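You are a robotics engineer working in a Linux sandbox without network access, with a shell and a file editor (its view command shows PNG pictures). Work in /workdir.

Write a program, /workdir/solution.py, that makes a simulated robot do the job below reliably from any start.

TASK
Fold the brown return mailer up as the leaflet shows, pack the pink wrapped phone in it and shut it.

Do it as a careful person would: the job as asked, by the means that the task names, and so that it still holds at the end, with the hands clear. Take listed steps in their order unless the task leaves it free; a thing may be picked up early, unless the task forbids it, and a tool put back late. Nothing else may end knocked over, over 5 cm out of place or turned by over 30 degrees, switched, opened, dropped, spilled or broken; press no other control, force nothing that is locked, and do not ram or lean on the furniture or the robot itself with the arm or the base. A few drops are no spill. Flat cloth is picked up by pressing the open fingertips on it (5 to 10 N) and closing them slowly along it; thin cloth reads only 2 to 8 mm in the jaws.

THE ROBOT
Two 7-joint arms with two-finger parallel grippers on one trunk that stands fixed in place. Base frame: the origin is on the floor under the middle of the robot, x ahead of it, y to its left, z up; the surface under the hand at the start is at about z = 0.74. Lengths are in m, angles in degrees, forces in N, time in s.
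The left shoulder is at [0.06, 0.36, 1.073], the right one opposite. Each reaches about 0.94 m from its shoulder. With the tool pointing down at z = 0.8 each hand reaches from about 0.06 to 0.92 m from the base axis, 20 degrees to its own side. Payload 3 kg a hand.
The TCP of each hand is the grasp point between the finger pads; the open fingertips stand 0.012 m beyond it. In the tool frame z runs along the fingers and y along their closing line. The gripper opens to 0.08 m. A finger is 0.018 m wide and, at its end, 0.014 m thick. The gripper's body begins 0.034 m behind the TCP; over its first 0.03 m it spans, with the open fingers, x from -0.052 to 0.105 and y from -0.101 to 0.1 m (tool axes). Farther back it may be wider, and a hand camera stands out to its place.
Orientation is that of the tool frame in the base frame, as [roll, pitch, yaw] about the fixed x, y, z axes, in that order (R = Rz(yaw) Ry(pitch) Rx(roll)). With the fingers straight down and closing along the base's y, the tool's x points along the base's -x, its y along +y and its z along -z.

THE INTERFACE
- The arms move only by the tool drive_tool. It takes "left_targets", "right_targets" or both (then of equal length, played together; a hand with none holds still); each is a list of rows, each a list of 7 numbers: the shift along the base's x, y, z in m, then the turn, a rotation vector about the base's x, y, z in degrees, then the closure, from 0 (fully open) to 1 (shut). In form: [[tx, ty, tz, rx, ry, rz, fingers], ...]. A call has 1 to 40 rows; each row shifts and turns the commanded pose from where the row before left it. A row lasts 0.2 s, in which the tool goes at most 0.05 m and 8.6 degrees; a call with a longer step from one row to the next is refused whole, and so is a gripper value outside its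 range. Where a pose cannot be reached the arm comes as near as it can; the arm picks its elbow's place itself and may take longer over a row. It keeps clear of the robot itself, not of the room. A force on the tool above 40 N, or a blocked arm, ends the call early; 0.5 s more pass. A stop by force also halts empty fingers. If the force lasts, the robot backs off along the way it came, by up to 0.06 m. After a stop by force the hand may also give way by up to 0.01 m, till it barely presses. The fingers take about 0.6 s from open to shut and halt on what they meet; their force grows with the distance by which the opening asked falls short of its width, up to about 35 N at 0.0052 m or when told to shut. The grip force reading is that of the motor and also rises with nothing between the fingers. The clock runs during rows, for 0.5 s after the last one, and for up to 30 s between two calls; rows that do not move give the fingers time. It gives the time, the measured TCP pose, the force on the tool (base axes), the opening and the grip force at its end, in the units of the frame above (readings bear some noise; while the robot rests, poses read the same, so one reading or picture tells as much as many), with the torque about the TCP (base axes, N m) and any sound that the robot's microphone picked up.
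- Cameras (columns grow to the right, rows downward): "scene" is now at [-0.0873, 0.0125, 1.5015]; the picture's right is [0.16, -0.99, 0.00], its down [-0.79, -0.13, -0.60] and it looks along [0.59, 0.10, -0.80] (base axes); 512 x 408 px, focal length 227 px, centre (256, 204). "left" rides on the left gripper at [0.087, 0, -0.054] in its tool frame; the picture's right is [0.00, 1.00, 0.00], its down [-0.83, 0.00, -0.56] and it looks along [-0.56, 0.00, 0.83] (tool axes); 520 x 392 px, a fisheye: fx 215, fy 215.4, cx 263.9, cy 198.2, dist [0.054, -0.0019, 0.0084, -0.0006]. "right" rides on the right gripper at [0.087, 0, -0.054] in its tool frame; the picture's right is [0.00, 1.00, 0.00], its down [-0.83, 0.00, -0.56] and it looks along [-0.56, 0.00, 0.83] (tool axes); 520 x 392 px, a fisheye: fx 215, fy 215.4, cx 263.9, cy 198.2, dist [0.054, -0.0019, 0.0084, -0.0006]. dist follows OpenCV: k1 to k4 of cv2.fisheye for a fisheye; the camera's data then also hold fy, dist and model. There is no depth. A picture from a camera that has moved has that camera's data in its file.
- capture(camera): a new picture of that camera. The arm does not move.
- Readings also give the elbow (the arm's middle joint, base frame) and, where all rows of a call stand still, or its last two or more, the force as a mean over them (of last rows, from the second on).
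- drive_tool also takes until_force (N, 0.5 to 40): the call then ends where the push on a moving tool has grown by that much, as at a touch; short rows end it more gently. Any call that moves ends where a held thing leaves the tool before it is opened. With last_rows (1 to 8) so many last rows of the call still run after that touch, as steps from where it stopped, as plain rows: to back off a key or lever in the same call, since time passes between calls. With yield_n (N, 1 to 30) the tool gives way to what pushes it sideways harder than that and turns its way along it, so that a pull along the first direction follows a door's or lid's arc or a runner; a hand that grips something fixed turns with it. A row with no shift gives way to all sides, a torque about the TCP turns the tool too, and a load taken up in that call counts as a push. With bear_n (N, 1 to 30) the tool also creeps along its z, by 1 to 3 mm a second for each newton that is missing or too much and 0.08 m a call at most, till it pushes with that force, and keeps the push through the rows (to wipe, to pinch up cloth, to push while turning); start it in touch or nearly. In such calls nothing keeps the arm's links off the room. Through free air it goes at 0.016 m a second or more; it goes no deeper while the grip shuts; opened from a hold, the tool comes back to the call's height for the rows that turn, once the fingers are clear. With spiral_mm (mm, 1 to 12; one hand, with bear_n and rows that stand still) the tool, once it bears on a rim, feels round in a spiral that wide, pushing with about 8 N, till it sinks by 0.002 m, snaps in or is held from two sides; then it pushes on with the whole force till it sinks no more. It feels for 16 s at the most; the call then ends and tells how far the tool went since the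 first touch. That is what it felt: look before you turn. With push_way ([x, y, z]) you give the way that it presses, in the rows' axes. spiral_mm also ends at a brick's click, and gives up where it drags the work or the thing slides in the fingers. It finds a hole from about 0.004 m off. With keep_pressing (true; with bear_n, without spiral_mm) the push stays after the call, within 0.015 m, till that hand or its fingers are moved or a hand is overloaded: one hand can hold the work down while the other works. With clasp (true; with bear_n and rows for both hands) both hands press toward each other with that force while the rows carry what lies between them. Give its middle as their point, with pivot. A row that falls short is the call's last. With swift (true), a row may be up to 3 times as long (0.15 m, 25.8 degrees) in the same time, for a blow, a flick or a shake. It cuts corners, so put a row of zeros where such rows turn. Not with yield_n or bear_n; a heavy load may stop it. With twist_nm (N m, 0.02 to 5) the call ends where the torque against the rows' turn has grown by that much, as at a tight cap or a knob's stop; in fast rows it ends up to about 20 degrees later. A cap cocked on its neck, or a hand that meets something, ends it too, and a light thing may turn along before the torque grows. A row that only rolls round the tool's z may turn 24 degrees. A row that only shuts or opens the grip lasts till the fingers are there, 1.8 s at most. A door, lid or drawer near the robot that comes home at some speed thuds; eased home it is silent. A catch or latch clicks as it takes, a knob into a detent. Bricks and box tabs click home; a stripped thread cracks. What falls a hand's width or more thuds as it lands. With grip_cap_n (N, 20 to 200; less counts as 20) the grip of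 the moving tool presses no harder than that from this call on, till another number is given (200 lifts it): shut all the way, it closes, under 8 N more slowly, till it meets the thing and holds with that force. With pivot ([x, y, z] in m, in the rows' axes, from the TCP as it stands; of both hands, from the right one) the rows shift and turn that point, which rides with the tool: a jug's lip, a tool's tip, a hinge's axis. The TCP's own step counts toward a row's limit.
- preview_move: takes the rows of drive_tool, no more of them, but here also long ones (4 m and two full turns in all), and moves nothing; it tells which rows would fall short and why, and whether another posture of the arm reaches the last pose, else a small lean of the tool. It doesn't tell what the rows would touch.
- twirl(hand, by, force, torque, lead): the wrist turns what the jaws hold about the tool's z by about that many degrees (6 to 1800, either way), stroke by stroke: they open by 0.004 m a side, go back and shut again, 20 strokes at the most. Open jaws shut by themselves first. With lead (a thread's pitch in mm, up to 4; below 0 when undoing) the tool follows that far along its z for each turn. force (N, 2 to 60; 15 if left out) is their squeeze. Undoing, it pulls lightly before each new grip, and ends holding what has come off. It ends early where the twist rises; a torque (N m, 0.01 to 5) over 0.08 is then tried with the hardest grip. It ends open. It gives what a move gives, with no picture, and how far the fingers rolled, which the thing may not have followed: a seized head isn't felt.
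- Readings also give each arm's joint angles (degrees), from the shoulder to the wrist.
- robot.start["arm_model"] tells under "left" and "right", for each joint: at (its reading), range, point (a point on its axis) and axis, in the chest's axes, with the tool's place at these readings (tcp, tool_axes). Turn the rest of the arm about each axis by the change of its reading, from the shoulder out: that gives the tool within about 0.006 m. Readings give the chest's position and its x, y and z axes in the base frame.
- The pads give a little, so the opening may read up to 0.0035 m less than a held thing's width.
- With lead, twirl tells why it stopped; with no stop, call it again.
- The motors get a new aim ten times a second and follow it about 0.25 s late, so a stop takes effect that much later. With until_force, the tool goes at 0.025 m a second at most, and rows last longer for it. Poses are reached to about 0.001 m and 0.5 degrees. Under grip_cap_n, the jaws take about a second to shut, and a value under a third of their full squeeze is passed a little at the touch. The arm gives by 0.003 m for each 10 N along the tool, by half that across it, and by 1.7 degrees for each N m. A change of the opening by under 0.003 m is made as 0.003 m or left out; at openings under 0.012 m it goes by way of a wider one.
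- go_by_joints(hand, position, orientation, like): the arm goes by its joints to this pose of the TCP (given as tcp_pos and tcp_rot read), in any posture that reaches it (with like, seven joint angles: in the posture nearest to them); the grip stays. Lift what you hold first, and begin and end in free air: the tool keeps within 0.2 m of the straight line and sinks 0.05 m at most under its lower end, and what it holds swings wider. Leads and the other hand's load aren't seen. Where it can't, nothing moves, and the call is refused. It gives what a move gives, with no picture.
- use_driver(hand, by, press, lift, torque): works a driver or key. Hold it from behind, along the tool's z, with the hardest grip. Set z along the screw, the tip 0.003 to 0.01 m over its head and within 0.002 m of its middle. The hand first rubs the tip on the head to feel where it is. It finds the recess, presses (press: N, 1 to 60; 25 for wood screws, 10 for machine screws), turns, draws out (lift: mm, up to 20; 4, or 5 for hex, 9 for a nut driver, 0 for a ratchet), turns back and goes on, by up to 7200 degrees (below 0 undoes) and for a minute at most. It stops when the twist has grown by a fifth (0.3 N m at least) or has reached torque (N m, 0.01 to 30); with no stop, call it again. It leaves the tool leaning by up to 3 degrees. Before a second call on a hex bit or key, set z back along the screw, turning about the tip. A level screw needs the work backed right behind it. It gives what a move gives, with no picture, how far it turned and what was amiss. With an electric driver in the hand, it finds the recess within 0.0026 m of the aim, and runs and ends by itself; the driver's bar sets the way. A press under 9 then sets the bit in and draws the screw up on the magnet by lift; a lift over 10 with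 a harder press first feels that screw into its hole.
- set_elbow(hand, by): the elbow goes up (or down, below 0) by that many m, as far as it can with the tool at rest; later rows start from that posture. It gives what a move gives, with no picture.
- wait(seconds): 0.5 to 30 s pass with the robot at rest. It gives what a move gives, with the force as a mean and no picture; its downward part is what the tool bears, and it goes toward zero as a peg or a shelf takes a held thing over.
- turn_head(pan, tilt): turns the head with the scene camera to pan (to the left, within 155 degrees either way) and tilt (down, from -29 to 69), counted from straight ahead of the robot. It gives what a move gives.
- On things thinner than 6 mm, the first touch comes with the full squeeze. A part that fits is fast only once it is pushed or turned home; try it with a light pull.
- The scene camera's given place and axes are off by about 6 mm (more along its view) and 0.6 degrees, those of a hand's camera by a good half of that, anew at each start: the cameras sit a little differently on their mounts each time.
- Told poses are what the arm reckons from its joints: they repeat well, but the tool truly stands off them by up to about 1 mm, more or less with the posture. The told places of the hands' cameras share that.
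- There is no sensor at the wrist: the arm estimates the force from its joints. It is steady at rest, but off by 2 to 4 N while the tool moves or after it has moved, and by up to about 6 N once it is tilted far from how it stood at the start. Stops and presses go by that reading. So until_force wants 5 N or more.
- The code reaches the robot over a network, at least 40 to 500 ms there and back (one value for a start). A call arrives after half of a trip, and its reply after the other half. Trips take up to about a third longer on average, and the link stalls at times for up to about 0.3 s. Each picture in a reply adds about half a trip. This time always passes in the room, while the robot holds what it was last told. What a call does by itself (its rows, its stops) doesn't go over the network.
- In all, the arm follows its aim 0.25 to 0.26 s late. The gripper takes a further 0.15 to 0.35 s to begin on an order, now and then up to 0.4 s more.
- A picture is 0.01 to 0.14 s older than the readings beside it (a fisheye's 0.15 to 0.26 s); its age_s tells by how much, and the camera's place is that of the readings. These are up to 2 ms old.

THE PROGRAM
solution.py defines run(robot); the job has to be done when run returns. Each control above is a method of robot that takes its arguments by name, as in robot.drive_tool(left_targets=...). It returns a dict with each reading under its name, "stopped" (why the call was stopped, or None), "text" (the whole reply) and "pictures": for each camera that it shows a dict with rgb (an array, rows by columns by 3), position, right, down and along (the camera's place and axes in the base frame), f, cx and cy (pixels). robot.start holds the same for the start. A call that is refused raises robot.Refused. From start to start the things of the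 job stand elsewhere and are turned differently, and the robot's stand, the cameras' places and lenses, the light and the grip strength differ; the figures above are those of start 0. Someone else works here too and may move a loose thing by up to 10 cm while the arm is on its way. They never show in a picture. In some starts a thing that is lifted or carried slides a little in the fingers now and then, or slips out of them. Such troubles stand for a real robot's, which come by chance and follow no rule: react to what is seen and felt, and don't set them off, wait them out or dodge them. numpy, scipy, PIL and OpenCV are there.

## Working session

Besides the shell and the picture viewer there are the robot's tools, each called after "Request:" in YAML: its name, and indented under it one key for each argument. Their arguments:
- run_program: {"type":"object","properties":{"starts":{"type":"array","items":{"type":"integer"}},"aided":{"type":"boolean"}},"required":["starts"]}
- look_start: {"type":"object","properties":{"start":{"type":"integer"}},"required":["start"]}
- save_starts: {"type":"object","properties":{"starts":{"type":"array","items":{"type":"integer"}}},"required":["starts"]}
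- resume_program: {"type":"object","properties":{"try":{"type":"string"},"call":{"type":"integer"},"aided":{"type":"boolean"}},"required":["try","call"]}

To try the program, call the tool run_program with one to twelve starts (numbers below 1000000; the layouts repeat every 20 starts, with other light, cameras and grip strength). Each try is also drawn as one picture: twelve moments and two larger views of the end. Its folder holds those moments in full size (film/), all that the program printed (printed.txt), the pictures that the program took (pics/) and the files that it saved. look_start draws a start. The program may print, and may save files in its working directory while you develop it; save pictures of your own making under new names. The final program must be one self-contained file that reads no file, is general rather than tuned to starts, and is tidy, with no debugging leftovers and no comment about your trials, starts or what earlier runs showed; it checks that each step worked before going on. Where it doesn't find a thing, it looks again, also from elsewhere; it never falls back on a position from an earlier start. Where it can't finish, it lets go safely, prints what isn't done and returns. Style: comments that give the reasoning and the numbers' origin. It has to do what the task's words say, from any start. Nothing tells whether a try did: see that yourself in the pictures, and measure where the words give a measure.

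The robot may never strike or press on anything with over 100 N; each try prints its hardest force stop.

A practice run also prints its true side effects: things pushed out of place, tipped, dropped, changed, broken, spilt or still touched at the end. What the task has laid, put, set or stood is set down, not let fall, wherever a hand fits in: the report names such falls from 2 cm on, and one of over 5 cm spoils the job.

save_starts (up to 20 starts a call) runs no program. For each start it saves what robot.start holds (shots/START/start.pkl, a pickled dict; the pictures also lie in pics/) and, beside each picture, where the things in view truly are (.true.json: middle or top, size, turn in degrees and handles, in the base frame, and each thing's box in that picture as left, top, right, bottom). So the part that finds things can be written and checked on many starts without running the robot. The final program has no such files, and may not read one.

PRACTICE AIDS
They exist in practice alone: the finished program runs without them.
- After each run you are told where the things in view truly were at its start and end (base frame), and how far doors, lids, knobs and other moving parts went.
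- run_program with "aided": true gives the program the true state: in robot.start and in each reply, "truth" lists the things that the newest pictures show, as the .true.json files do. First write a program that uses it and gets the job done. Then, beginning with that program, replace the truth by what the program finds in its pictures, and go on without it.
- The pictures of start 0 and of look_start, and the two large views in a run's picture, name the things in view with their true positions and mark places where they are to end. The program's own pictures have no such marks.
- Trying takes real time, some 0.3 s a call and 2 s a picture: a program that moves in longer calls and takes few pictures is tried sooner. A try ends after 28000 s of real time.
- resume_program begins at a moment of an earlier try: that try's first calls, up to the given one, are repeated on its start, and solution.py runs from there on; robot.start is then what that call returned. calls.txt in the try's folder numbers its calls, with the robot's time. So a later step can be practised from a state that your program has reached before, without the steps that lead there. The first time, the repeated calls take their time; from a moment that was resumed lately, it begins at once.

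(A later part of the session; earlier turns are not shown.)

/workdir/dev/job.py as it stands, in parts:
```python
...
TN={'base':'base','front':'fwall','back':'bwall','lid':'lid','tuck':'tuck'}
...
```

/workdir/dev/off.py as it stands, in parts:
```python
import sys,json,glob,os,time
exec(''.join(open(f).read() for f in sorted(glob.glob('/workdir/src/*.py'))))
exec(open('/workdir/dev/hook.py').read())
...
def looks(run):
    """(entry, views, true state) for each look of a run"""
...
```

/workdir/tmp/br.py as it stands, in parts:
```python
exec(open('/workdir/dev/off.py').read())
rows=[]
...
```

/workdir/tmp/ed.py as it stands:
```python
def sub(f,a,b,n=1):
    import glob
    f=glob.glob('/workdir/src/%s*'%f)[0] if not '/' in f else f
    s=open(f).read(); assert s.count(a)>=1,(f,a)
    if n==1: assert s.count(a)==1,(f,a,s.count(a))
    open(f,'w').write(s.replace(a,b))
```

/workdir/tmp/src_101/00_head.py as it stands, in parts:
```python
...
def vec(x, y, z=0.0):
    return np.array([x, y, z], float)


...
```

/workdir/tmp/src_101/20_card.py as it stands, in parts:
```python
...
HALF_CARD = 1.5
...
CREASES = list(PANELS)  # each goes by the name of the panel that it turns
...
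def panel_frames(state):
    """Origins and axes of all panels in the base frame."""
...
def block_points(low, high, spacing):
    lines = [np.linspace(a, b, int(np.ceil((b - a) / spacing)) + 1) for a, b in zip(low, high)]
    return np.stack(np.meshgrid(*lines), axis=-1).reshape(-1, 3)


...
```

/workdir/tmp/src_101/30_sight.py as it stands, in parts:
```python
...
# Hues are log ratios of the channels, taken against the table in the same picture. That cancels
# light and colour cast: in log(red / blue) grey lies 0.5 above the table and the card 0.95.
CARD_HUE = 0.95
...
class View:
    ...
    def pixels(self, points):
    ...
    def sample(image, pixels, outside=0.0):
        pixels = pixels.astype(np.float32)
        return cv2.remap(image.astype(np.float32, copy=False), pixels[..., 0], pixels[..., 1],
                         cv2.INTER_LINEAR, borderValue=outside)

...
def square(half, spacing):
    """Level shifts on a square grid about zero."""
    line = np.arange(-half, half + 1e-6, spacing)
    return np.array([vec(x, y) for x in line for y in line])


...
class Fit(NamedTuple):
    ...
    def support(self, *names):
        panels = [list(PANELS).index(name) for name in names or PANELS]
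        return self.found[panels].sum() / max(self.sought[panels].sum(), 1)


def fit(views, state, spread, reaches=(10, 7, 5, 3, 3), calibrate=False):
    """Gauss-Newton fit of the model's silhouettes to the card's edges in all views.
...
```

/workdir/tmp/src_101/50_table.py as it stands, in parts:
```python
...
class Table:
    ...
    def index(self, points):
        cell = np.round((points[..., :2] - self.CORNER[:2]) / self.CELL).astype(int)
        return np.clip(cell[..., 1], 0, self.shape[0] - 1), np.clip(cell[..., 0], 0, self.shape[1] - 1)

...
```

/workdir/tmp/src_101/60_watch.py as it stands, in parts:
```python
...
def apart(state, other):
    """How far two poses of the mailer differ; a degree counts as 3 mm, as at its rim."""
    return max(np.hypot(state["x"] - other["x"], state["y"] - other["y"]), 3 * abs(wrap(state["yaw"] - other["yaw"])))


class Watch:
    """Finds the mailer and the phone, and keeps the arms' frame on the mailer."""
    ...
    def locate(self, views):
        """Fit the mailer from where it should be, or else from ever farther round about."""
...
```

View /workdir/tmp/v.png

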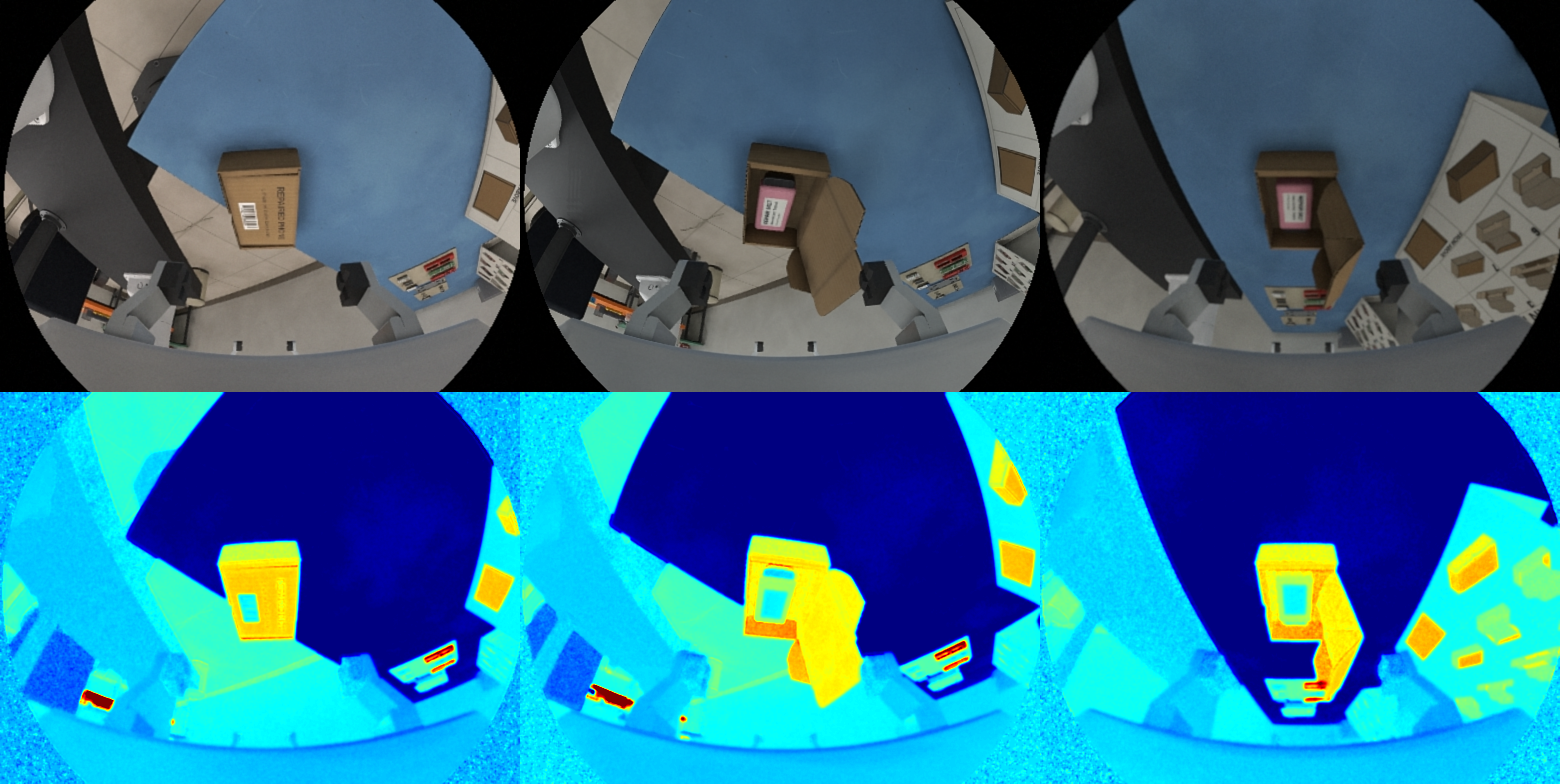

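```bash
cd /workdir; export OMP_NUM_THREADS=1; cat > tmp/bench.py <<'P'
import sys,glob
src=''.join(open(f).read() for f in sorted(glob.glob('/workdir/src/*.py')))
subs=eval(sys.argv[2]) if len(sys.argv)>2 else []
off=open('/workdir/dev/off.py').read()
for a,b in subs:
    assert a in src,a
    src=src.replace(a,b)
exec(off.replace("exec(''.join(open(f).read() for f in sorted(glob.glob('/workdir/src/*.py'))))","exec(src)"))
errs={}; P=[]; S=[]; bad=[]
for run in sys.argv[1].split(','):
    for e,views,t,T in looks(run):
        if t is None: continue
        if e['tag']!='locate':
            r=fit(views,e['box'],dict(x=3.,y=3.,yaw=1.),(7,5,3,3)); errs.setdefault('glance',[]).append(apart(r.state,t)); errs.setdefault('gsup',[]).append(1-r.support()); continue
        w=Watch.__new__(Watch); w.box=e['box']; w.loose=e['loose']; r=w.locate(views)
        if r is None: bad.append('%s:%d none'%(run[4:],e['n'])); continue
        P.append(apart(r.state,t)); S.append(r.support())
        for k in e['loose']:
            d=r.state[k]-t[k]; errs.setdefault(k.split(' +')[0].split(' -')[0],[]).append(d)
            if abs(d)>9 and 'wing' not in k and 'top' not in k and 'inner' not in k: bad.append('%s:%d %s=%d/%d'%(run[4:],e['n'],TN[k],r.state[k],t[k]))
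print('pose rms %.2f max %.1f; support min %.2f p10 %.2f'%(np.sqrt(np.mean(np.square(P))),max(P),min(S),np.percentile(S,10)))
print(' '.join('%s %.1f(%.1f..%.1f)'%(k,np.sqrt(np.mean(np.square(v))),min(v),max(v)) for k,v in errs.items())); print(*bad,sep='; ')
P
R=102_start2,102_start10,102_start15,102_start18,100_start4
time (python3 tmp/bench.py $R > tmp/b1.txt & python3 tmp/bench.py $R "[('(self.brown - 0.74) * 5','(self.brown - 0.8) * 8'),('outside < 0.62','outside < 0.76'),('inside - outside > 0.3','inside - outside > 0.22')]" > tmp/b2.txt; wait); cat tmp/b1.txt tmp/b2.txt
```

```text
pose rms 2.07 max 10.8; support min 0.71 p10 0.80
glance 1.6(0.2..3.0) gsup 0.2(0.0..0.4) front ear 4.9(-6.2..14.3) front 0.8(-2.0..1.3) base 0.8(-1.1..1.5) back 1.2(-3.8..1.4) lid 3.3(-10.4..5.5) back ear 3.2(-6.4..4.6) tuck 6.7(-14.4..3.4) wing 11.6(-25.9..6.1) outer 1.3(-2.6..2.6)
start2:226 Lfear=97/86; start10:562 tuck=84/98; start15:103 Rfear=3/-10; start15:440 tuck=86/98; start15:476 tuck=87/98; start15:508 lid=80/91; start15:539 lid=80/91; start18:716 lid=82/91; start4:470 tuck=86/98
pose rms 2.02 max 10.8; support min 0.86 p10 0.90
glance 1.5(0.2..2.8) gsup 0.2(0.0..0.4) front ear 4.8(-1.6..13.4) base 0.8(-1.1..1.6) front 0.8(-2.1..1.3) back 1.3(-4.4..1.8) tuck 7.2(-14.3..7.0) back ear 3.2(-6.4..4.4) lid 3.4(-10.7..6.3) wing 10.0(-18.3..3.6) outer 1.3(-2.6..2.6)
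start2:226 Lfear=97/86; start10:226 Rfear=1/-12; start10:562 tuck=84/98; start10:592 tuck=78/88; start15:440 tuck=86/98; start15:476 tuck=87/98; start15:508 tuck=78/88; start15:508 lid=80/91; start15:539 tuck=78/88; start15:539 lid=80/91; start18:716 lid=82/91; start4:470 tuck=86/98
real	1m13.035s
user	2m21.122s
sys	0m1.480s
```

```bash
cd /workdir; export OMP_NUM_THREADS=1; python3 - <<'P'
exec(open('tmp/ed.py').read())
sub('30','(self.brown - 0.74) * 5','(self.brown - 0.8) * 8')
sub('30','outside < 0.62','outside < 0.76')
sub('30','inside - outside > 0.3','inside - outside > 0.22')
sub('30','''in log(red / blue) grey lies 0.5 above the table and the card 0.95.''','''in log(red / blue) the card lies 0.95 above the table. On that scale, from
# 0 for the table to 1 for the card, grey and white have 0.5 to 0.6 and the floor's tiles 0.7.''')
P
R=102_start2,102_start10,102_start15,102_start18,100_start4
time (python3 tmp/bench.py $R "[('np.array([2.0, 4.0])','np.array([1.3, 2.5, 4.0])')]" > tmp/b1.txt & python3 tmp/bench.py $R "[('np.array([2.0, 4.0])','np.array([1.0, 2.5, 4.0])'),('mask, [outline], 1, shift=3','mask, [outline], 1, shift=3')]" > tmp/b2.txt; wait); cat tmp/b1.txt tmp/b2.txt
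```

```text
pose rms 2.07 max 11.2; support min 0.87 p10 0.93
glance 1.5(0.2..2.8) gsup 0.1(0.0..0.4) front ear 5.4(-1.1..15.5) base 0.8(-1.1..1.6) back 1.3(-3.7..1.3) front 1.0(-2.1..1.7) wing 9.5(-17.5..2.9) lid 3.0(-9.6..5.9) back ear 3.2(-6.2..4.4) tuck 5.6(-12.3..4.6) outer 1.3(-0.3..2.8)
start2:226 Lfear=96/86; start10:226 Rfear=3/-12; start10:562 tuck=88/98; start15:103 Rfear=-1/-10; start15:440 tuck=86/98; start15:476 tuck=87/98; start15:508 lid=81/91; start15:539 lid=81/91; start4:470 tuck=89/98
pose rms 2.09 max 11.3; support min 0.87 p10 0.93
glance 1.5(0.2..2.8) gsup 0.1(0.0..0.4) front 1.2(-2.2..3.4) base 0.8(-1.1..1.6) back 1.3(-4.0..1.4) front ear 5.3(-2.7..17.9) lid 2.8(-9.0..6.4) wing 8.8(-16.1..4.3) tuck 4.7(-10.4..2.5) back ear 3.1(-5.3..4.1) outer 1.5(-0.3..2.9)
start2:226 Lfear=96/86; start10:226 Rfear=5/-12; start15:440 tuck=88/98; start15:476 tuck=88/98
real	1m18.980s
user	2m32.253s
sys	0m1.355s
```

```bash
cd /workdir; export OMP_NUM_THREADS=1; python3 - <<'P'
exec(open('tmp/ed.py').read())
sub('30','np.array([2.0, 4.0])','np.array([1.3, 2.5, 4.0])')
P
cat > tmp/ncc.py <<'P'
exec(open('/workdir/dev/off.py').read())
def lid_like(views,state,sig):
    spots = block_points(vec(-70, 10, -HALF_CARD), vec(70, 92, -HALF_CARD), 1.5); L=CREASES.index('lid')
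    G=[cv2.GaussianBlur(v.picture['rgb'][...,2].astype(np.float32),(0,0),sig) for v in views]
    out=[]
    for angle in np.arange(30,100):
        origins, axes = panel_frames(dict(state, lid=angle))
        points = origins[L] + spots @ axes[L].T
        a,b=(v.sample(g,v.pixels(points)[None])[0] for v,g in zip(views[1:],G[1:]))
        out.append(np.corrcoef(a,b)[0,1])
    return np.array(out)
for run in ('102_start2','102_start10','102_start15','102_start18','100_start4','099_start3','099_start17'):
    for e,views,t,T in looks(run):
        if t and e['tag']=='locate' and t['lid']>30:
            w=Watch.__new__(Watch); w.box=e['box']; w.loose=e['loose']; s=w.locate(views).state
            o=lid_like(views,s,1.0); print(run,e['n'],'true %.1f+%.1f=%.1f'%(t['back'],t['lid'],t['back']+t['lid']),'fit %.1f+%.1f'%(s['back'],s['lid']),'ncc',30+o.argmax(),'sum %.1f'%(s['back']+30+o.argmax()),'%.2f'%o.max(),'at 91: %.2f'%o[61])
P
python3 tmp/ncc.py; grep -h -o "heard[^\"]*" runs/102_start*/log.jsonl | sort | uniq -c
```

```text
102_start2 459 true 91.5+73.4=164.9 fit 91.0+73.9 ncc 74 sum 165.0 0.96 at 91: 0.07
102_start2 481 true 91.1+43.1=134.2 fit 91.7+42.8 ncc 42 sum 133.7 0.94 at 91: -0.50
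102_start2 500 true 91.1+43.1=134.2 fit 91.6+42.7 ncc 42 sum 133.6 0.94 at 91: -0.46
102_start2 523 true 91.1+43.1=134.2 fit 91.9+42.5 ncc 42 sum 133.9 0.94 at 91: -0.42
102_start10 562 true 90.9+77.5=168.4 fit 90.8+77.9 ncc 78 sum 168.8 0.93 at 91: 0.31
102_start10 592 true 91.5+91.1=182.6 fit 91.9+83.6 ncc 91 sum 182.9 0.95 at 91: 0.95
102_start15 440 true 91.0+77.5=168.5 fit 92.5+75.9 ncc 76 sum 168.5 0.98 at 91: 0.19
102_start15 476 true 90.8+77.2=168.0 fit 92.8+75.2 ncc 75 sum 167.8 0.98 at 91: 0.12
102_start15 508 true 90.9+91.0=181.9 fit 93.3+81.7 ncc 89 sum 182.3 0.95 at 91: 0.81
102_start15 539 true 90.9+91.3=182.2 fit 93.3+81.7 ncc 89 sum 182.3 0.96 at 91: 0.87
102_start18 681 true 91.6+73.3=164.9 fit 92.0+72.0 ncc 72 sum 164.0 0.96 at 91: -0.11
102_start18 716 true 91.2+91.5=182.7 fit 92.3+87.0 ncc 90 sum 182.3 0.96 at 91: 0.91
100_start4 470 true 90.9+76.8=167.7 fit 88.8+79.2 ncc 79 sum 167.8 0.97 at 91: 0.35
100_start4 504 true 91.1+91.5=182.6 fit 90.3+85.1 ncc 92 sum 182.3 0.97 at 91: 0.93
099_start3 349 true 91.6+73.0=164.6 fit 90.6+74.2 ncc 74 sum 164.6 0.97 at 91: 0.06
099_start3 371 true 91.6+73.4=165.0 fit 91.5+73.8 ncc 74 sum 165.5 0.97 at 91: 0.04
099_start3 393 true 91.0+91.4=182.4 fit 92.3+83.4 ncc 90 sum 182.3 0.94 at 91: 0.92
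      8 heard
      8 heard: clickTraceback (most recent call last):
  File "/workdir/tmp/ncc.py", line 13, in <module>
    for e,views,t,T in looks(run):
                       ~~~~~^^^^^
  File "<string>", line 32, in looks
  File "<string>", line 6, in loadrun
IndexError: list index out of range
```

```bash
cd /workdir; python3 tmp/lg.py 102_start2 466 492 -q | grep -v go_b | grep -v ",22[0-9] F" | cut -c1-250; python3 tmp/lg.py 102_start2 325 358 -q | grep -B3 -A3 "reach" | cut -c1-330
```

```text
468 driv 906 l:-290,55,335 F-0,1,-1 w80 q61,-58,-53,146,-44,80,-56 r:1,-64,103 F0,1,-2 w60 q114,25,-48,140,-21,15,90  tuck=70 lid=51 | 370,91,-91
469 driv 910 l:1,30,76 F-2,9,28 w57 q148,-49,-118,128,-28,63,-37 r:-0,-66,103 F1,2,-2 w60 q114,25,-48,140,-21,14,90  tuck=62 lid=55 | 371,91,-90
470 driv 911 l:1,30,76 F-3,9,32 w57 q148,-49,-118,128,-28,63,-37 r:0,-91,97 F-0,2,-2 w60 q123,27,-53,142,-24,14,97  | 371,91,-90
471 driv 913 l:1,31,77 F-2,10,32 w57 q148,-49,-118,127,-27,64,-37 r:-0,-69,74 F1,-6,-6 w60 q115,32,-48,140,-22,10,95  tuck=74 | 371,91,-90
472 driv 914 l:-0,31,77 F-1,4,9 w59 q148,-49,-118,127,-27,64,-37 r:-1,-69,71 F0,-2,-4 w60 q115,32,-48,140,-22,10,95  tuck=70 | 371,90,-90 stopped in row 3 (left hand): the force on the tool passed its limit at 45 N (the readings are from after the st
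473 driv 917 l:1,36,76 F-1,4,-0 w73 q148,-50,-118,126,-27,64,-37 r:-0,-66,71 F-0,-2,-2 w60 q115,32,-48,140,-22,10,95  lid=52 tuck=72 | 368,91,-90
486 driv 940 l:-290,62,335 F1,0,-0 w80 q60,-56,-52,146,-42,80,-57 r:-0,-32,188 F0,2,-1 w60 q164,-34,-101,130,-58,53,100  | 368,91,-90
490 driv 945 l:-291,56,335 F-0,0,-0 w80 q60,-56,-52,146,-42,80,-57 r:-1,-47,112 F1,0,-1 w60 q164,-99,-90,134,-116,105,113  lid=55 | 373,90,-90 right hand out of reach, approached as far as the arm can: row 13 (row 13: joint 1, 2 at its end (1 is at t
491 driv 947 l:-292,56,335 F-0,0,-0 w80 q60,-56,-52,146,-42,80,-57 r:-2,-48,112 F0,1,-0 w74 q164,-98,-90,134,-116,105,113  | 374,89,-90
492 driv 948 r:-1,-52,122 F0,1,-2 w74 q164,-98,-89,134,-114,106,114  lid=44 | 374,89,-90 right hand out of reach, approached as far as the arm can: row 2 (row 2: joint 1, 2 at its end (1 is at the shoulder); short by 0.011 m and 0.0 degrees)
344 driv 675 l:-66,-53,44 F1,-0,-2 w3 q137,-42,-132,173,-16,-25,-79 r:128,2,147 F1,2,-1 w62 q-43,39,85,144,-57,49,-2  | 360,90,-90
345 driv 676 l:-65,-53,42 F1,-1,-1 w3 q138,-42,-133,173,-16,-25,-80 r:129,2,147 F1,3,-1 w62 q-43,39,85,144,-57,49,-2  | 360,91,-90
346 driv 678 l:-65,-53,42 F0,-0,0 w36 q138,-42,-133,173,-16,-25,-80 r:129,2,147 F1,2,-1 w62 q-43,39,85,144,-57,49,-2  | 360,91,-90
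347 driv 681 l:-115,-56,106 F0,1,0 w36 q70,-14,-37,174,80,13,-136 r:129,2,147 F1,1,-0 w62 q-43,39,85,144,-57,49,-2  | 360,91,-90 left hand out of reach, approached as far as the arm can: row 5 (row 5: joint 4 at its end (1 is at the shoulder); short by 0.009 m and 2.0 degrees)
348 driv 682 l:-115,-56,106 F1,1,0 w50 q70,-14,-38,174,80,13,-136 r:129,2,147 F2,1,-0 w62 q-43,39,85,144,-57,49,-2  | 360,91,-90
349 driv 683 l:-116,-56,108 F0,0,1 w50 q61,-13,-28,174,80,15,-136 r:129,2,147 F1,2,-1 w62 q-43,39,85,144,-57,49,-2  | 360,91,-90 left hand out of reach, approached as far as the arm can: row 1 (row 1: joint 4 at its end (1 is at the shoulder); short by 0.01 m and 0.0 degrees)
350 driv 685 l:-116,-56,108 F1,0,0 w64 q61,-14,-28,174,80,15,-136  | 360,91,-90
351 driv 686 l:-117,-56,109 F1,-0,1 w64 q51,-13,-18,174,81,18,-136 r:129,2,147 F1,1,-1 w62 q-43,39,85,144,-57,49,-2  | 360,91,-90 left hand out of reach, approached as far as the arm can: row 1 (row 1: joint 4 at its end (1 is at the shoulder); short by 0.01 m and 0.0 degrees)
352 driv 688 r:129,2,147 F1,1,-1 w77 q-43,39,85,144,-57,49,-2  | 360,91,-90
353 driv 690 r:129,1,221 F-0,2,-1 w77 q-54,41,102,143,-49,59,-6  | 360,91,-90
354 go_b 693 l:-117,-56,109 F-0,0,1 w64 q-10,-17,45,173,90,32,-139 r:129,1,220 F1,2,-1 w77 q-54,41,102,143,-49,59,-6  | 360,91,-90
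```

```bash
cd /workdir; python3 tmp/lg.py 102_start10 64 200 -q -b | grep -v ",22[0-9] F" | cut -c1-215 | awk 'NR<14 || /^1[1-9][0-9]/' | grep -v go_b | head -50
```

```text
69 driv 108 l:361,301,85 F0,0,0 w66 q82,-12,-86,170,-44,13,-120 r:465,39,86 F0,0,-2 w66 q-11,44,55,120,-52,43,55  | 405,91,22
73 driv 110 l:360,300,75 F2,1,1 w66 q96,-8,-98,171,-33,9,-127 r:466,38,76 F3,-1,-1 w66 q-10,45,54,120,-52,42,56  | 405,91,22 stopped in row 1 (left hand): the arm was blocked (arm near the robot's body); the command
74 driv 112 l:360,300,75 F1,1,1 w80 q97,-8,-98,171,-33,9,-127 r:466,39,77 F1,1,-1 w66 q-10,45,54,120,-52,42,56  | 405,91,22
84 driv 130 l:361,301,85 F2,-0,-1 w66 q83,-12,-87,170,-43,13,-120 r:465,38,85 F2,-0,-1 w66 q-10,43,54,120,-50,42,54  | 405,91,22
88 driv 132 l:361,301,85 F2,-0,-2 w66 q83,-12,-87,170,-43,13,-120 r:465,38,86 F2,0,-1 w66 q-10,43,54,120,-50,42,54  | 405,91,22 stopped in row 1 (left hand): the arm was blocked (arm near the robot's body); the comm
89 driv 134 l:361,301,85 F2,-0,-1 w80 q83,-12,-87,170,-43,13,-120  | 405,91,22
99 driv 152 l:361,301,84 F1,-0,0 w66 q82,-10,-85,171,-40,12,-122 r:465,38,85 F0,-0,-0 w66 q-9,43,53,120,-49,41,54  | 405,91,22
103 driv 154 l:359,300,76 F-1,0,-1 w66 q96,-7,-96,172,-31,8,-128 r:465,38,78 F1,0,-1 w66 q-9,43,52,120,-50,41,54  | 405,91,22 stopped in row 1 (left hand): the arm was blocked (arm near the robot's body); the comman
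104 driv 155 l:359,300,76 F-0,0,-1 w80 q96,-7,-96,172,-31,8,-128 r:465,38,78 F0,0,-1 w66 q-9,43,52,120,-50,41,54  | 405,91,22
114 driv 174 l:361,302,86 F0,-0,-1 w66 q82,-12,-86,170,-44,14,-119 r:465,40,85 F2,0,-0 w66 q-8,42,52,120,-48,41,53  | 405,91,22
118 driv 176 l:360,300,75 F1,1,0 w66 q97,-8,-98,171,-33,9,-126 r:466,38,76 F2,-1,-1 w66 q-8,43,51,120,-49,40,54  | 405,91,22 stopped in row 1 (left hand): the arm was blocked (arm near the robot's body); the command
119 driv 178 l:359,300,75 F1,0,1 w80 q97,-8,-98,171,-33,9,-126 r:466,39,76 F0,1,-1 w66 q-8,43,51,120,-49,40,54  | 405,91,22
129 driv 196 l:361,302,86 F1,2,0 w66 q80,-10,-83,171,-40,12,-122 r:466,40,85 F1,1,-1 w66 q-8,41,51,120,-47,40,53  | 405,91,22
133 driv 201 l:361,302,15 F-0,0,2 w66 q-2,18,18,168,28,-7,-171 r:466,39,15 F1,1,-0 w66 q-1,48,42,117,-54,35,56  | 405,91,22
134 driv 204 l:364,292,25 F-3,7,-0 w67 q3,15,15,168,29,-4,-169 r:464,47,26 F4,-7,-2 w67 q-0,47,43,117,-52,36,57  lid=4 bwall=3 | 406,92,22
135 driv 210 l:466,308,26 F1,1,0 w66 q7,20,2,152,15,8,-186 r:467,52,26 F1,-0,-2 w66 q3,46,39,117,-50,33,77  lid=0 bwall=0 | 396,99,14
136 driv 212 l:465,321,60 F1,-0,-0 w66 q6,13,0,154,12,13,-185 r:466,39,60 F1,1,-1 w66 q-2,41,44,121,-47,35,75  | 396,99,14
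154 driv 238 r:586,-263,23 F1,1,-1 w80 q-50,56,57,122,-71,47,-35  | 396,99,14
155 driv 240 r:586,-263,22 F2,0,-0 w56 q-50,56,57,122,-71,47,-35  | 396,99,14
156 driv 242 r:586,-263,54 F2,2,-2 w56 q-52,53,60,124,-67,48,-37  | 396,99,14
157 driv 243 r:588,-264,54 F1,1,-3 w56 q-52,53,60,123,-67,49,-37  | 396,99,14
158 driv 244 r:588,-264,22 F0,1,-1 w56 q-49,56,57,122,-71,47,-36  | 396,99,14
159 driv 246 r:588,-264,22 F0,1,-0 w63 q-49,56,57,122,-71,47,-36  | 396,99,14
160 driv 248 r:588,-264,72 F2,1,-3 w63 q-54,52,63,124,-66,50,-38  | 396,99,14
169 driv 262 l:379,311,85 F-0,-0,0 w66 q-91,13,85,168,-43,15,-129 r:449,38,85 F2,1,-1 w66 q-4,37,47,124,-43,36,59  | 396,99,14
174 driv 267 l:378,312,14 F-0,2,1 w66 q-36,24,25,157,-80,7,-99 r:448,39,15 F0,-0,0 w66 q-2,49,44,120,-58,35,68  | 396,99,14
175 driv 269 l:381,303,26 F-2,10,1 w67 q-38,21,30,159,-72,8,-104 r:447,48,25 F4,-8,-0 w67 q-3,48,46,119,-57,37,68  lid=5 bwall=4 | 397,99,15
176 driv 274 l:465,311,26 F-1,10,0 w67 q-45,29,39,147,-58,18,-132 r:467,48,26 F0,-9,-1 w67 q-0,48,43,117,-54,36,79  | 431,110,0
177 driv 276 l:465,321,59 F0,-1,-1 w66 q-55,24,49,151,-48,20,-141 r:466,38,59 F2,-0,-2 w66 q-5,44,48,120,-51,37,77  lid=1 bwall=0 | 430,110,0
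191 driv 295 r:588,-264,22 F1,0,0 w80 q-44,50,51,122,-65,41,-38  | 430,110,0
195 driv 301 r:589,-265,22 F1,1,-1 w56 q-44,50,50,122,-64,40,-39  | 430,110,0
196 driv 302 r:589,-265,22 F1,1,0 w63 q-44,50,50,122,-64,40,-39  | 430,110,0
```

```bash
cd /workdir; python3 tmp/lg.py 102_start18 28 208 -q -b | grep -v go_b | awk '{ok=0} /l:[0-9]+,[0-9-]+,(1[0-9]|2[0-9]) / {ok=1} /r:[0-9]+,[0-9-]+,(1[0-9]|2[0-9]) / {ok=1} ok' | cut -c1-200
```

```text
60 driv 82 l:582,240,221 F0,-0,0 w80 q109,-63,-89,126,-59,66,-41 r:840,-121,24 F-2,0,-1 w80 q1,78,34,48,-40,53,60  | 590,121,167
61 driv 84 r:840,-121,23 F-2,0,-2 w56 q1,78,34,48,-40,53,60  | 590,121,167
64 driv 88 l:582,240,221 F0,0,0 w80 q109,-63,-89,126,-59,66,-41 r:793,-162,24 F-1,0,0 w56 q-10,65,34,76,-45,42,67  | 590,121,167
65 driv 90 r:793,-162,24 F-1,-0,0 w63 q-10,65,34,76,-45,42,66  | 590,121,167
83 driv 114 l:643,184,15 F1,0,0 w66 q146,-61,-127,107,-64,48,-140 r:582,-91,16 F-1,-0,-2 w66 q-18,51,43,114,-55,37,74  | 590,121,167
84 driv 116 l:641,175,26 F3,10,-1 w67 q146,-60,-126,108,-63,49,-139 r:585,-83,25 F-2,-9,-2 w67 q-17,50,44,113,-54,38,74  | 590,122,168
85 driv 121 l:682,138,27 F6,8,0 w67 q152,-68,-123,94,-64,57,-166 r:522,-72,26 F-7,-8,-0 w67 q-12,42,40,124,-54,31,106  lid=4 bwall=4 | 614,111,143
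105 driv 145 l:469,189,15 F1,1,3 w66 q132,-52,-122,139,-84,40,-50 r:725,-11,15 F0,1,0 w66 q4,70,37,65,-39,58,-9  | 613,109,142
106 driv 148 l:476,182,25 F-6,6,0 w67 q132,-52,-120,138,-82,41,-52 r:719,-6,29 F6,-4,1 w67 q4,68,37,68,-39,58,-8  Rinn=4 Linn=7 Rtop=4 Ltop=7 Rout=2 Lout=2 | 613,107,142
107 driv 156 l:615,218,26 F1,1,0 w66 q133,-64,-119,115,-73,52,-128 r:600,-80,27 F-0,0,-0 w66 q-4,44,30,112,-35,32,52  Rout=0 Rtop=0 Rinn=0 Lout=0 Ltop=0 Linn=0 | 623,100,133
108 driv 162 l:694,174,26 F0,-0,1 w66 q146,-74,-117,93,-70,63,-168 r:512,-62,27 F-1,1,-3 w66 q9,34,21,127,-30,21,92  | 623,100,133
129 driv 190 l:494,202,15 F0,-1,1 w66 q133,-51,-124,136,-80,38,-65 r:714,-36,16 F-1,1,0 w66 q-1,66,38,74,-40,54,1  | 623,100,133
130 driv 193 l:500,194,25 F-6,7,0 w67 q133,-51,-122,135,-78,40,-66 r:709,-32,27 F5,-6,0 w67 q-1,64,38,76,-40,54,2  Rinn=3 Linn=5 Rtop=4 Ltop=5 Rout=4 Lout=3 | 623,98,133
131 driv 201 l:639,211,26 F-0,1,0 w66 q137,-66,-120,109,-70,54,-139 r:576,-81,26 F-3,1,-1 w66 q-4,42,30,117,-37,29,64  Rtop=0 Rout=1 Rinn=1 Ltop=0 Linn=0 Lout=0 | 635,72,99
132 driv 206 l:694,174,26 F1,2,0 w66 q146,-73,-118,93,-69,62,-168 r:513,-62,26 F-1,-0,0 w66 q6,34,23,127,-34,21,94  | 635,72,99
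155 driv 237 l:585,230,15 F1,0,1 w66 q134,-57,-125,121,-70,44,-115 r:633,-90,16 F-2,0,-1 w66 q-14,54,40,103,-48,40,44  | 635,72,99
156 driv 239 l:587,222,26 F-0,10,-0 w67 q135,-56,-124,121,-68,44,-115 r:633,-82,27 F1,-8,-1 w67 q-14,54,42,103,-48,42,45  Rinn=4 Linn=5 Rtop=5 Ltop=5 Rout=4 Lout=2 | 635,74,99
157 driv 247 l:694,174,26 F1,0,0 w66 q148,-71,-120,94,-66,60,-169 r:512,-62,27 F-2,-0,-1 w66 q-4,38,32,126,-46,25,102  Rtop=0 Rinn=0 Rout=1 Ltop=0 Linn=0 Lout=0 | 628,47,68
177 driv 274 l:666,209,15 F1,1,1 w66 q145,-63,-127,103,-62,50,-154 r:544,-92,15 F-1,0,-2 w66 q-22,50,46,120,-62,36,90  | 628,47,68
178 driv 276 l:663,202,26 F4,9,0 w67 q146,-61,-127,104,-61,50,-153 r:548,-84,26 F-4,-8,-2 w67 q-21,49,47,119,-60,37,89  Linn=3 Rinn=4 Ltop=4 Rtop=5 Lout=4 Rout=4 | 629,49,68
179 driv 280 l:697,178,27 F5,9,2 w67 q150,-66,-125,94,-61,56,-170 r:511,-65,26 F-7,-7,2 w67 q-17,45,46,124,-60,34,110  Linn=6 Rinn=9 Ltop=7 Rtop=9 Lout=1 Rout=0 | 624,41,53
198 driv 303 l:435,143,15 F1,1,2 w66 q138,-51,-122,140,-86,40,-42 r:659,-30,15 F-2,1,0 w66 q-3,60,38,89,-42,48,-2  | 623,40,52
199 driv 306 l:443,136,25 F-6,5,-0 w67 q138,-51,-120,139,-83,41,-43 r:652,-25,27 F5,-4,-0 w67 q-3,58,38,91,-42,48,-1  | 623,40,52
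200 driv 314 l:535,222,26 F0,9,-0 w67 q128,-57,-119,130,-76,46,-116 r:540,-42,26 F0,-10,0 w67 q1,41,30,119,-36,29,56  | 572,21,1
201 driv 323 l:474,367,26 F1,9,0 w67 q104,-49,-120,143,-79,39,-130 r:475,103,26 F-3,-8,-1 w67 q17,46,31,108,-37,34,71  Rout=2 | 508,166,0
202 driv 324 l:474,373,26 F1,9,1 w67 q103,-49,-120,143,-79,39,-130 r:475,108,25 F-2,-9,-0 w67 q18,47,31,107,-37,35,71  | 508,171,0
```

```bash
cd /workdir; python3 tmp/lg.py 102_start18 30 44 -q -b | cut -c1-220 | tail -7;  python3 tmp/lg.py 102_start18 215 228 -q | cut -c1-260; python3 - <<'P'
import json
for l in open('/workdir/runs/102_start18/log.jsonl'):
    e=json.loads(l)
    for t in e.get('truth',[]):
        if 'phone' in t['name'] and e['n'] in (0,36,37,38,39,40,41,42,43,44,50,60,65): print(e['n'],t['centre'],t['yaw'])
P
```

```text
37 driv 49 l:580,236,220 F1,-0,1 w80 q111,-23,-97,135,-43,38,44 r:797,-133,98 F-1,-0,0 w80 q-6,66,41,61,-41,66,62  | 590,121,167
39 driv 51 l:580,236,221 F0,-0,0 w80 q111,-23,-97,135,-43,38,44 r:806,-130,33 F-5,-2,15 w79 q-3,74,38,55,-41,61,60  | 590,121,167
40 driv 52 l:580,236,221 F0,0,0 w80 q111,-23,-97,135,-43,38,44 r:807,-132,34 F2,-3,16 w0 q-2,74,37,54,-41,62,60  | 590,121,167
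41 driv 55 r:807,-132,35 F-0,-2,-2 w14 q-2,74,37,54,-40,62,60  | 590,121,167
42 driv 58 l:580,236,220 F0,1,-0 w80 q111,-23,-97,135,-43,38,44 r:803,-132,210 F-2,0,-1 w14 q-5,59,42,56,-36,76,59  | 590,121,167
43 go_b 59 l:580,236,220 F1,1,-0 w80 q110,-30,-95,134,-51,42,49 r:803,-132,210 F-1,0,-1 w14 q-5,59,42,56,-36,76,59  | 590,121,167
44 go_b 60 l:580,236,220 F1,-0,-0 w80 q109,-39,-93,133,-60,49,54 r:803,-132,209 F-1,1,0 w14 q-5,59,42,56,-36,76,59  | 590,121,167
215 go_b 342 l:23,81,70 F1,1,-0 w64 q116,-49,-119,139,-46,25,-58 r:27,-78,76 F1,0,1 w46 q11,45,35,103,-34,40,63  | 507,171,0
216 go_b 343 l:23,81,70 F0,1,-0 w64 q116,-49,-119,139,-46,25,-58 r:27,-78,76 F-0,1,1 w46 q2,50,45,102,-45,45,69  | 507,171,0
220 driv 347 l:21,80,17 F-3,2,17 w64 q124,-53,-129,136,-51,20,-56 r:25,-79,15 F-1,-1,0 w46 q6,56,40,100,-48,40,70  | 508,171,0
221 driv 352 l:22,79,18 F-2,6,17 w64 q124,-53,-129,135,-51,20,-56 r:25,-79,62 F-0,-1,-0 w46 q4,52,44,102,-46,43,69  bwall=12 | 508,173,0
222 driv 357 l:22,79,18 F-2,4,17 w64 q124,-53,-129,135,-51,20,-56 r:-22,-104,17 F-1,-1,2 w70 q-15,64,50,116,-72,19,-9  | 508,173,0
223 driv 361 l:22,22,19 F-4,2,20 w64 q133,-52,-131,134,-52,17,-49 r:-22,-103,16 F-1,-2,1 w70 q-15,64,50,115,-72,19,-9  fwall=10 | 508,172,0
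224 driv 366 l:21,17,24 F-0,3,4 w64 q131,-52,-130,134,-51,19,-51 r:-22,-70,27 F2,-4,-1 w70 q-8,65,52,109,-70,23,-6  fwall=45 Rout=2 Lout=2 | 512,189,-1 stopped in row 23 (left hand): the force on the tool passed its limit at 40 N (the readings are from after t
225 driv 369 l:26,13,26 F0,1,0 w78 q130,-51,-129,134,-51,20,-51 r:-17,-76,27 F0,-2,-1 w70 q-8,66,52,109,-70,23,-7  fwall=36 | 507,195,-1
226 driv 372 l:26,24,218 F0,0,-1 w78 q100,-45,-90,139,-34,42,-57 r:-17,-82,27 F1,-1,-0 w70 q-8,66,52,109,-69,23,-7  fwall=27 | 507,202,-1
227 driv 374 l:26,24,218 F1,-0,-1 w78 q100,-45,-90,139,-34,42,-57 r:-17,-82,27 F1,-1,-0 w80 q-8,66,52,109,-69,23,-7  | 507,202,-1
228 driv 376 l:26,26,218 F0,1,-0 w78 q100,-45,-90,139,-34,42,-57 r:-16,-104,222 F-0,-1,1 w80 q-27,52,76,119,-52,38,-15  | 507,200,-1
0 [0.801, -0.131, 0.751] -29.0
36 [0.801, -0.131, 0.751] -29.0
37 [0.801, -0.131, 0.751] -29.0
38 [0.801, -0.131, 0.751] -29.0
39 [0.849, -0.095, 0.751] -30.0
40 [0.838, -0.12, 0.751] -30.0
41 [0.838, -0.119, 0.751] -30.0
42 [0.837, -0.119, 0.751] -30.0
43 [0.837, -0.119, 0.751] -30.0
44 [0.837, -0.119, 0.751] -30.0
50 [0.837, -0.119, 0.751] -30.0
60 [0.837, -0.119, 0.751] -30.0
65 [0.791, -0.16, 0.751] -29.0
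```

```bash
cd /workdir; python3 tmp/lg.py 102_start15 90 98 | grep -v go_b | cut -c1-160; python3 tmp/lg.py 102_start2 93 101 | grep -v go_b | cut -c1-160;  python3 tmp/lg.py 102_start10 213 221 | grep -v go_b | cut -c1-160; ls runs/102_start18/pics | wc -l
```

```text
90 driv 145 l:21,80,18 F-1,1,18 w64 r:25,-79,14 F1,-0,1 w46  | 490,121,-1
91 driv 151 l:23,80,18 F-2,4,20 w64 r:23,-79,60 F0,0,0 w46  bwall=12 Rout=2 Lout=2 | 490,122,0
92 driv 156 r:-23,-104,16 F2,-0,1 w70  | 490,122,0
93 driv 161 l:22,21,19 F-2,2,20 w64 r:-22,-105,15 F3,-2,-1 w70  fwall=11 | 490,123,-1
94 driv 166 l:22,22,18 F-1,2,17 w64 r:-22,-39,30 F1,-8,13 w70  fwall=141 Lfear=-12 Rout=0 Rfear=-12 | 490,123,-1
95 wait 182 l:23,22,18 F-1,2,17 w64 r:-22,-38,29 F3,-4,10 w70  fwall=144 Lfear=-24 Rfear=-24 | 490,123,-1
96 driv 185 l:23,22,18 F-2,3,17 w64 r:-22,-102,79 F4,0,1 w70  fwall=86 Lfear=-11 Rfear=-11 | 490,123,-1
97 driv 187 l:21,82,72 F2,-1,-2 w64 r:-22,-101,79 F3,1,1 w70  | 490,123,-1
94 driv 160 l:23,79,18 F-2,1,23 w64 r:25,-80,15 F1,-1,1 w46  | 410,110,0
95 driv 165 l:23,77,18 F-2,3,22 w64 r:25,-81,61 F-0,1,-1 w46  bwall=12 Rout=2 Lout=2 | 410,112,0
96 driv 170 l:23,77,18 F-2,2,22 w64 r:-22,-105,16 F0,0,0 w70  | 410,112,0
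97 driv 175 l:22,19,19 F-0,3,20 w64 r:-22,-106,15 F0,-3,-4 w70  fwall=10 | 410,113,0
98 driv 180 l:22,20,18 F-0,3,19 w64 r:-21,-40,30 F1,-9,13 w69  fwall=141 Lfear=-11 Rout=0 Rfear=-11 | 410,113,0
99 wait 196 r:-21,-39,29 F2,-5,10 w69  fwall=144 Lfear=-22 Rfear=-22 | 410,113,-1
100 driv 200 l:22,20,18 F-0,2,19 w64 r:-19,-103,80 F0,0,-1 w70  fwall=86 Rfear=-10 Lfear=-10 | 410,113,-1
101 driv 201 l:21,78,71 F-0,-1,-1 w64 r:-19,-103,80 F1,1,-1 w70  | 410,114,-1
213 driv 326 l:21,80,17 F-0,4,19 w64 r:25,-79,16 F1,0,0 w46  | 430,110,0
214 driv 331 l:21,79,17 F0,4,19 w64 r:24,-80,62 F1,-0,-1 w46  bwall=12 | 430,112,0
215 driv 336 l:21,79,17 F-0,5,19 w64 r:-23,-104,16 F2,-2,-2 w70  | 430,112,0
216 driv 340 l:21,21,19 F-1,3,22 w64 r:-22,-104,15 F1,-3,-5 w70  fwall=10 | 430,112,0
217 driv 346 l:21,22,17 F-0,2,19 w64 r:-22,-38,31 F1,-9,10 w70  fwall=142 Lfear=-14 Rfear=-14 | 430,112,0
218 wait 361 l:21,22,17 F-0,3,19 w64 r:-22,-37,30 F2,-6,7 w70  fwall=145 Lfear=-26 Rfear=-26 | 430,112,0
219 driv 365 l:21,22,17 F-0,1,18 w64 r:-22,-101,80 F2,-1,-2 w70  fwall=87 Lfear=-12 Rfear=-12 | 430,112,0
220 driv 367 l:20,82,71 F-0,-0,0 w64 r:-22,-99,80 F1,-1,-2 w70  | 430,112,0
221 driv 368 l:20,82,220 F2,-2,-1 w64 r:-22,-100,220 F2,-2,-2 w70  | 430,112,0
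308
```

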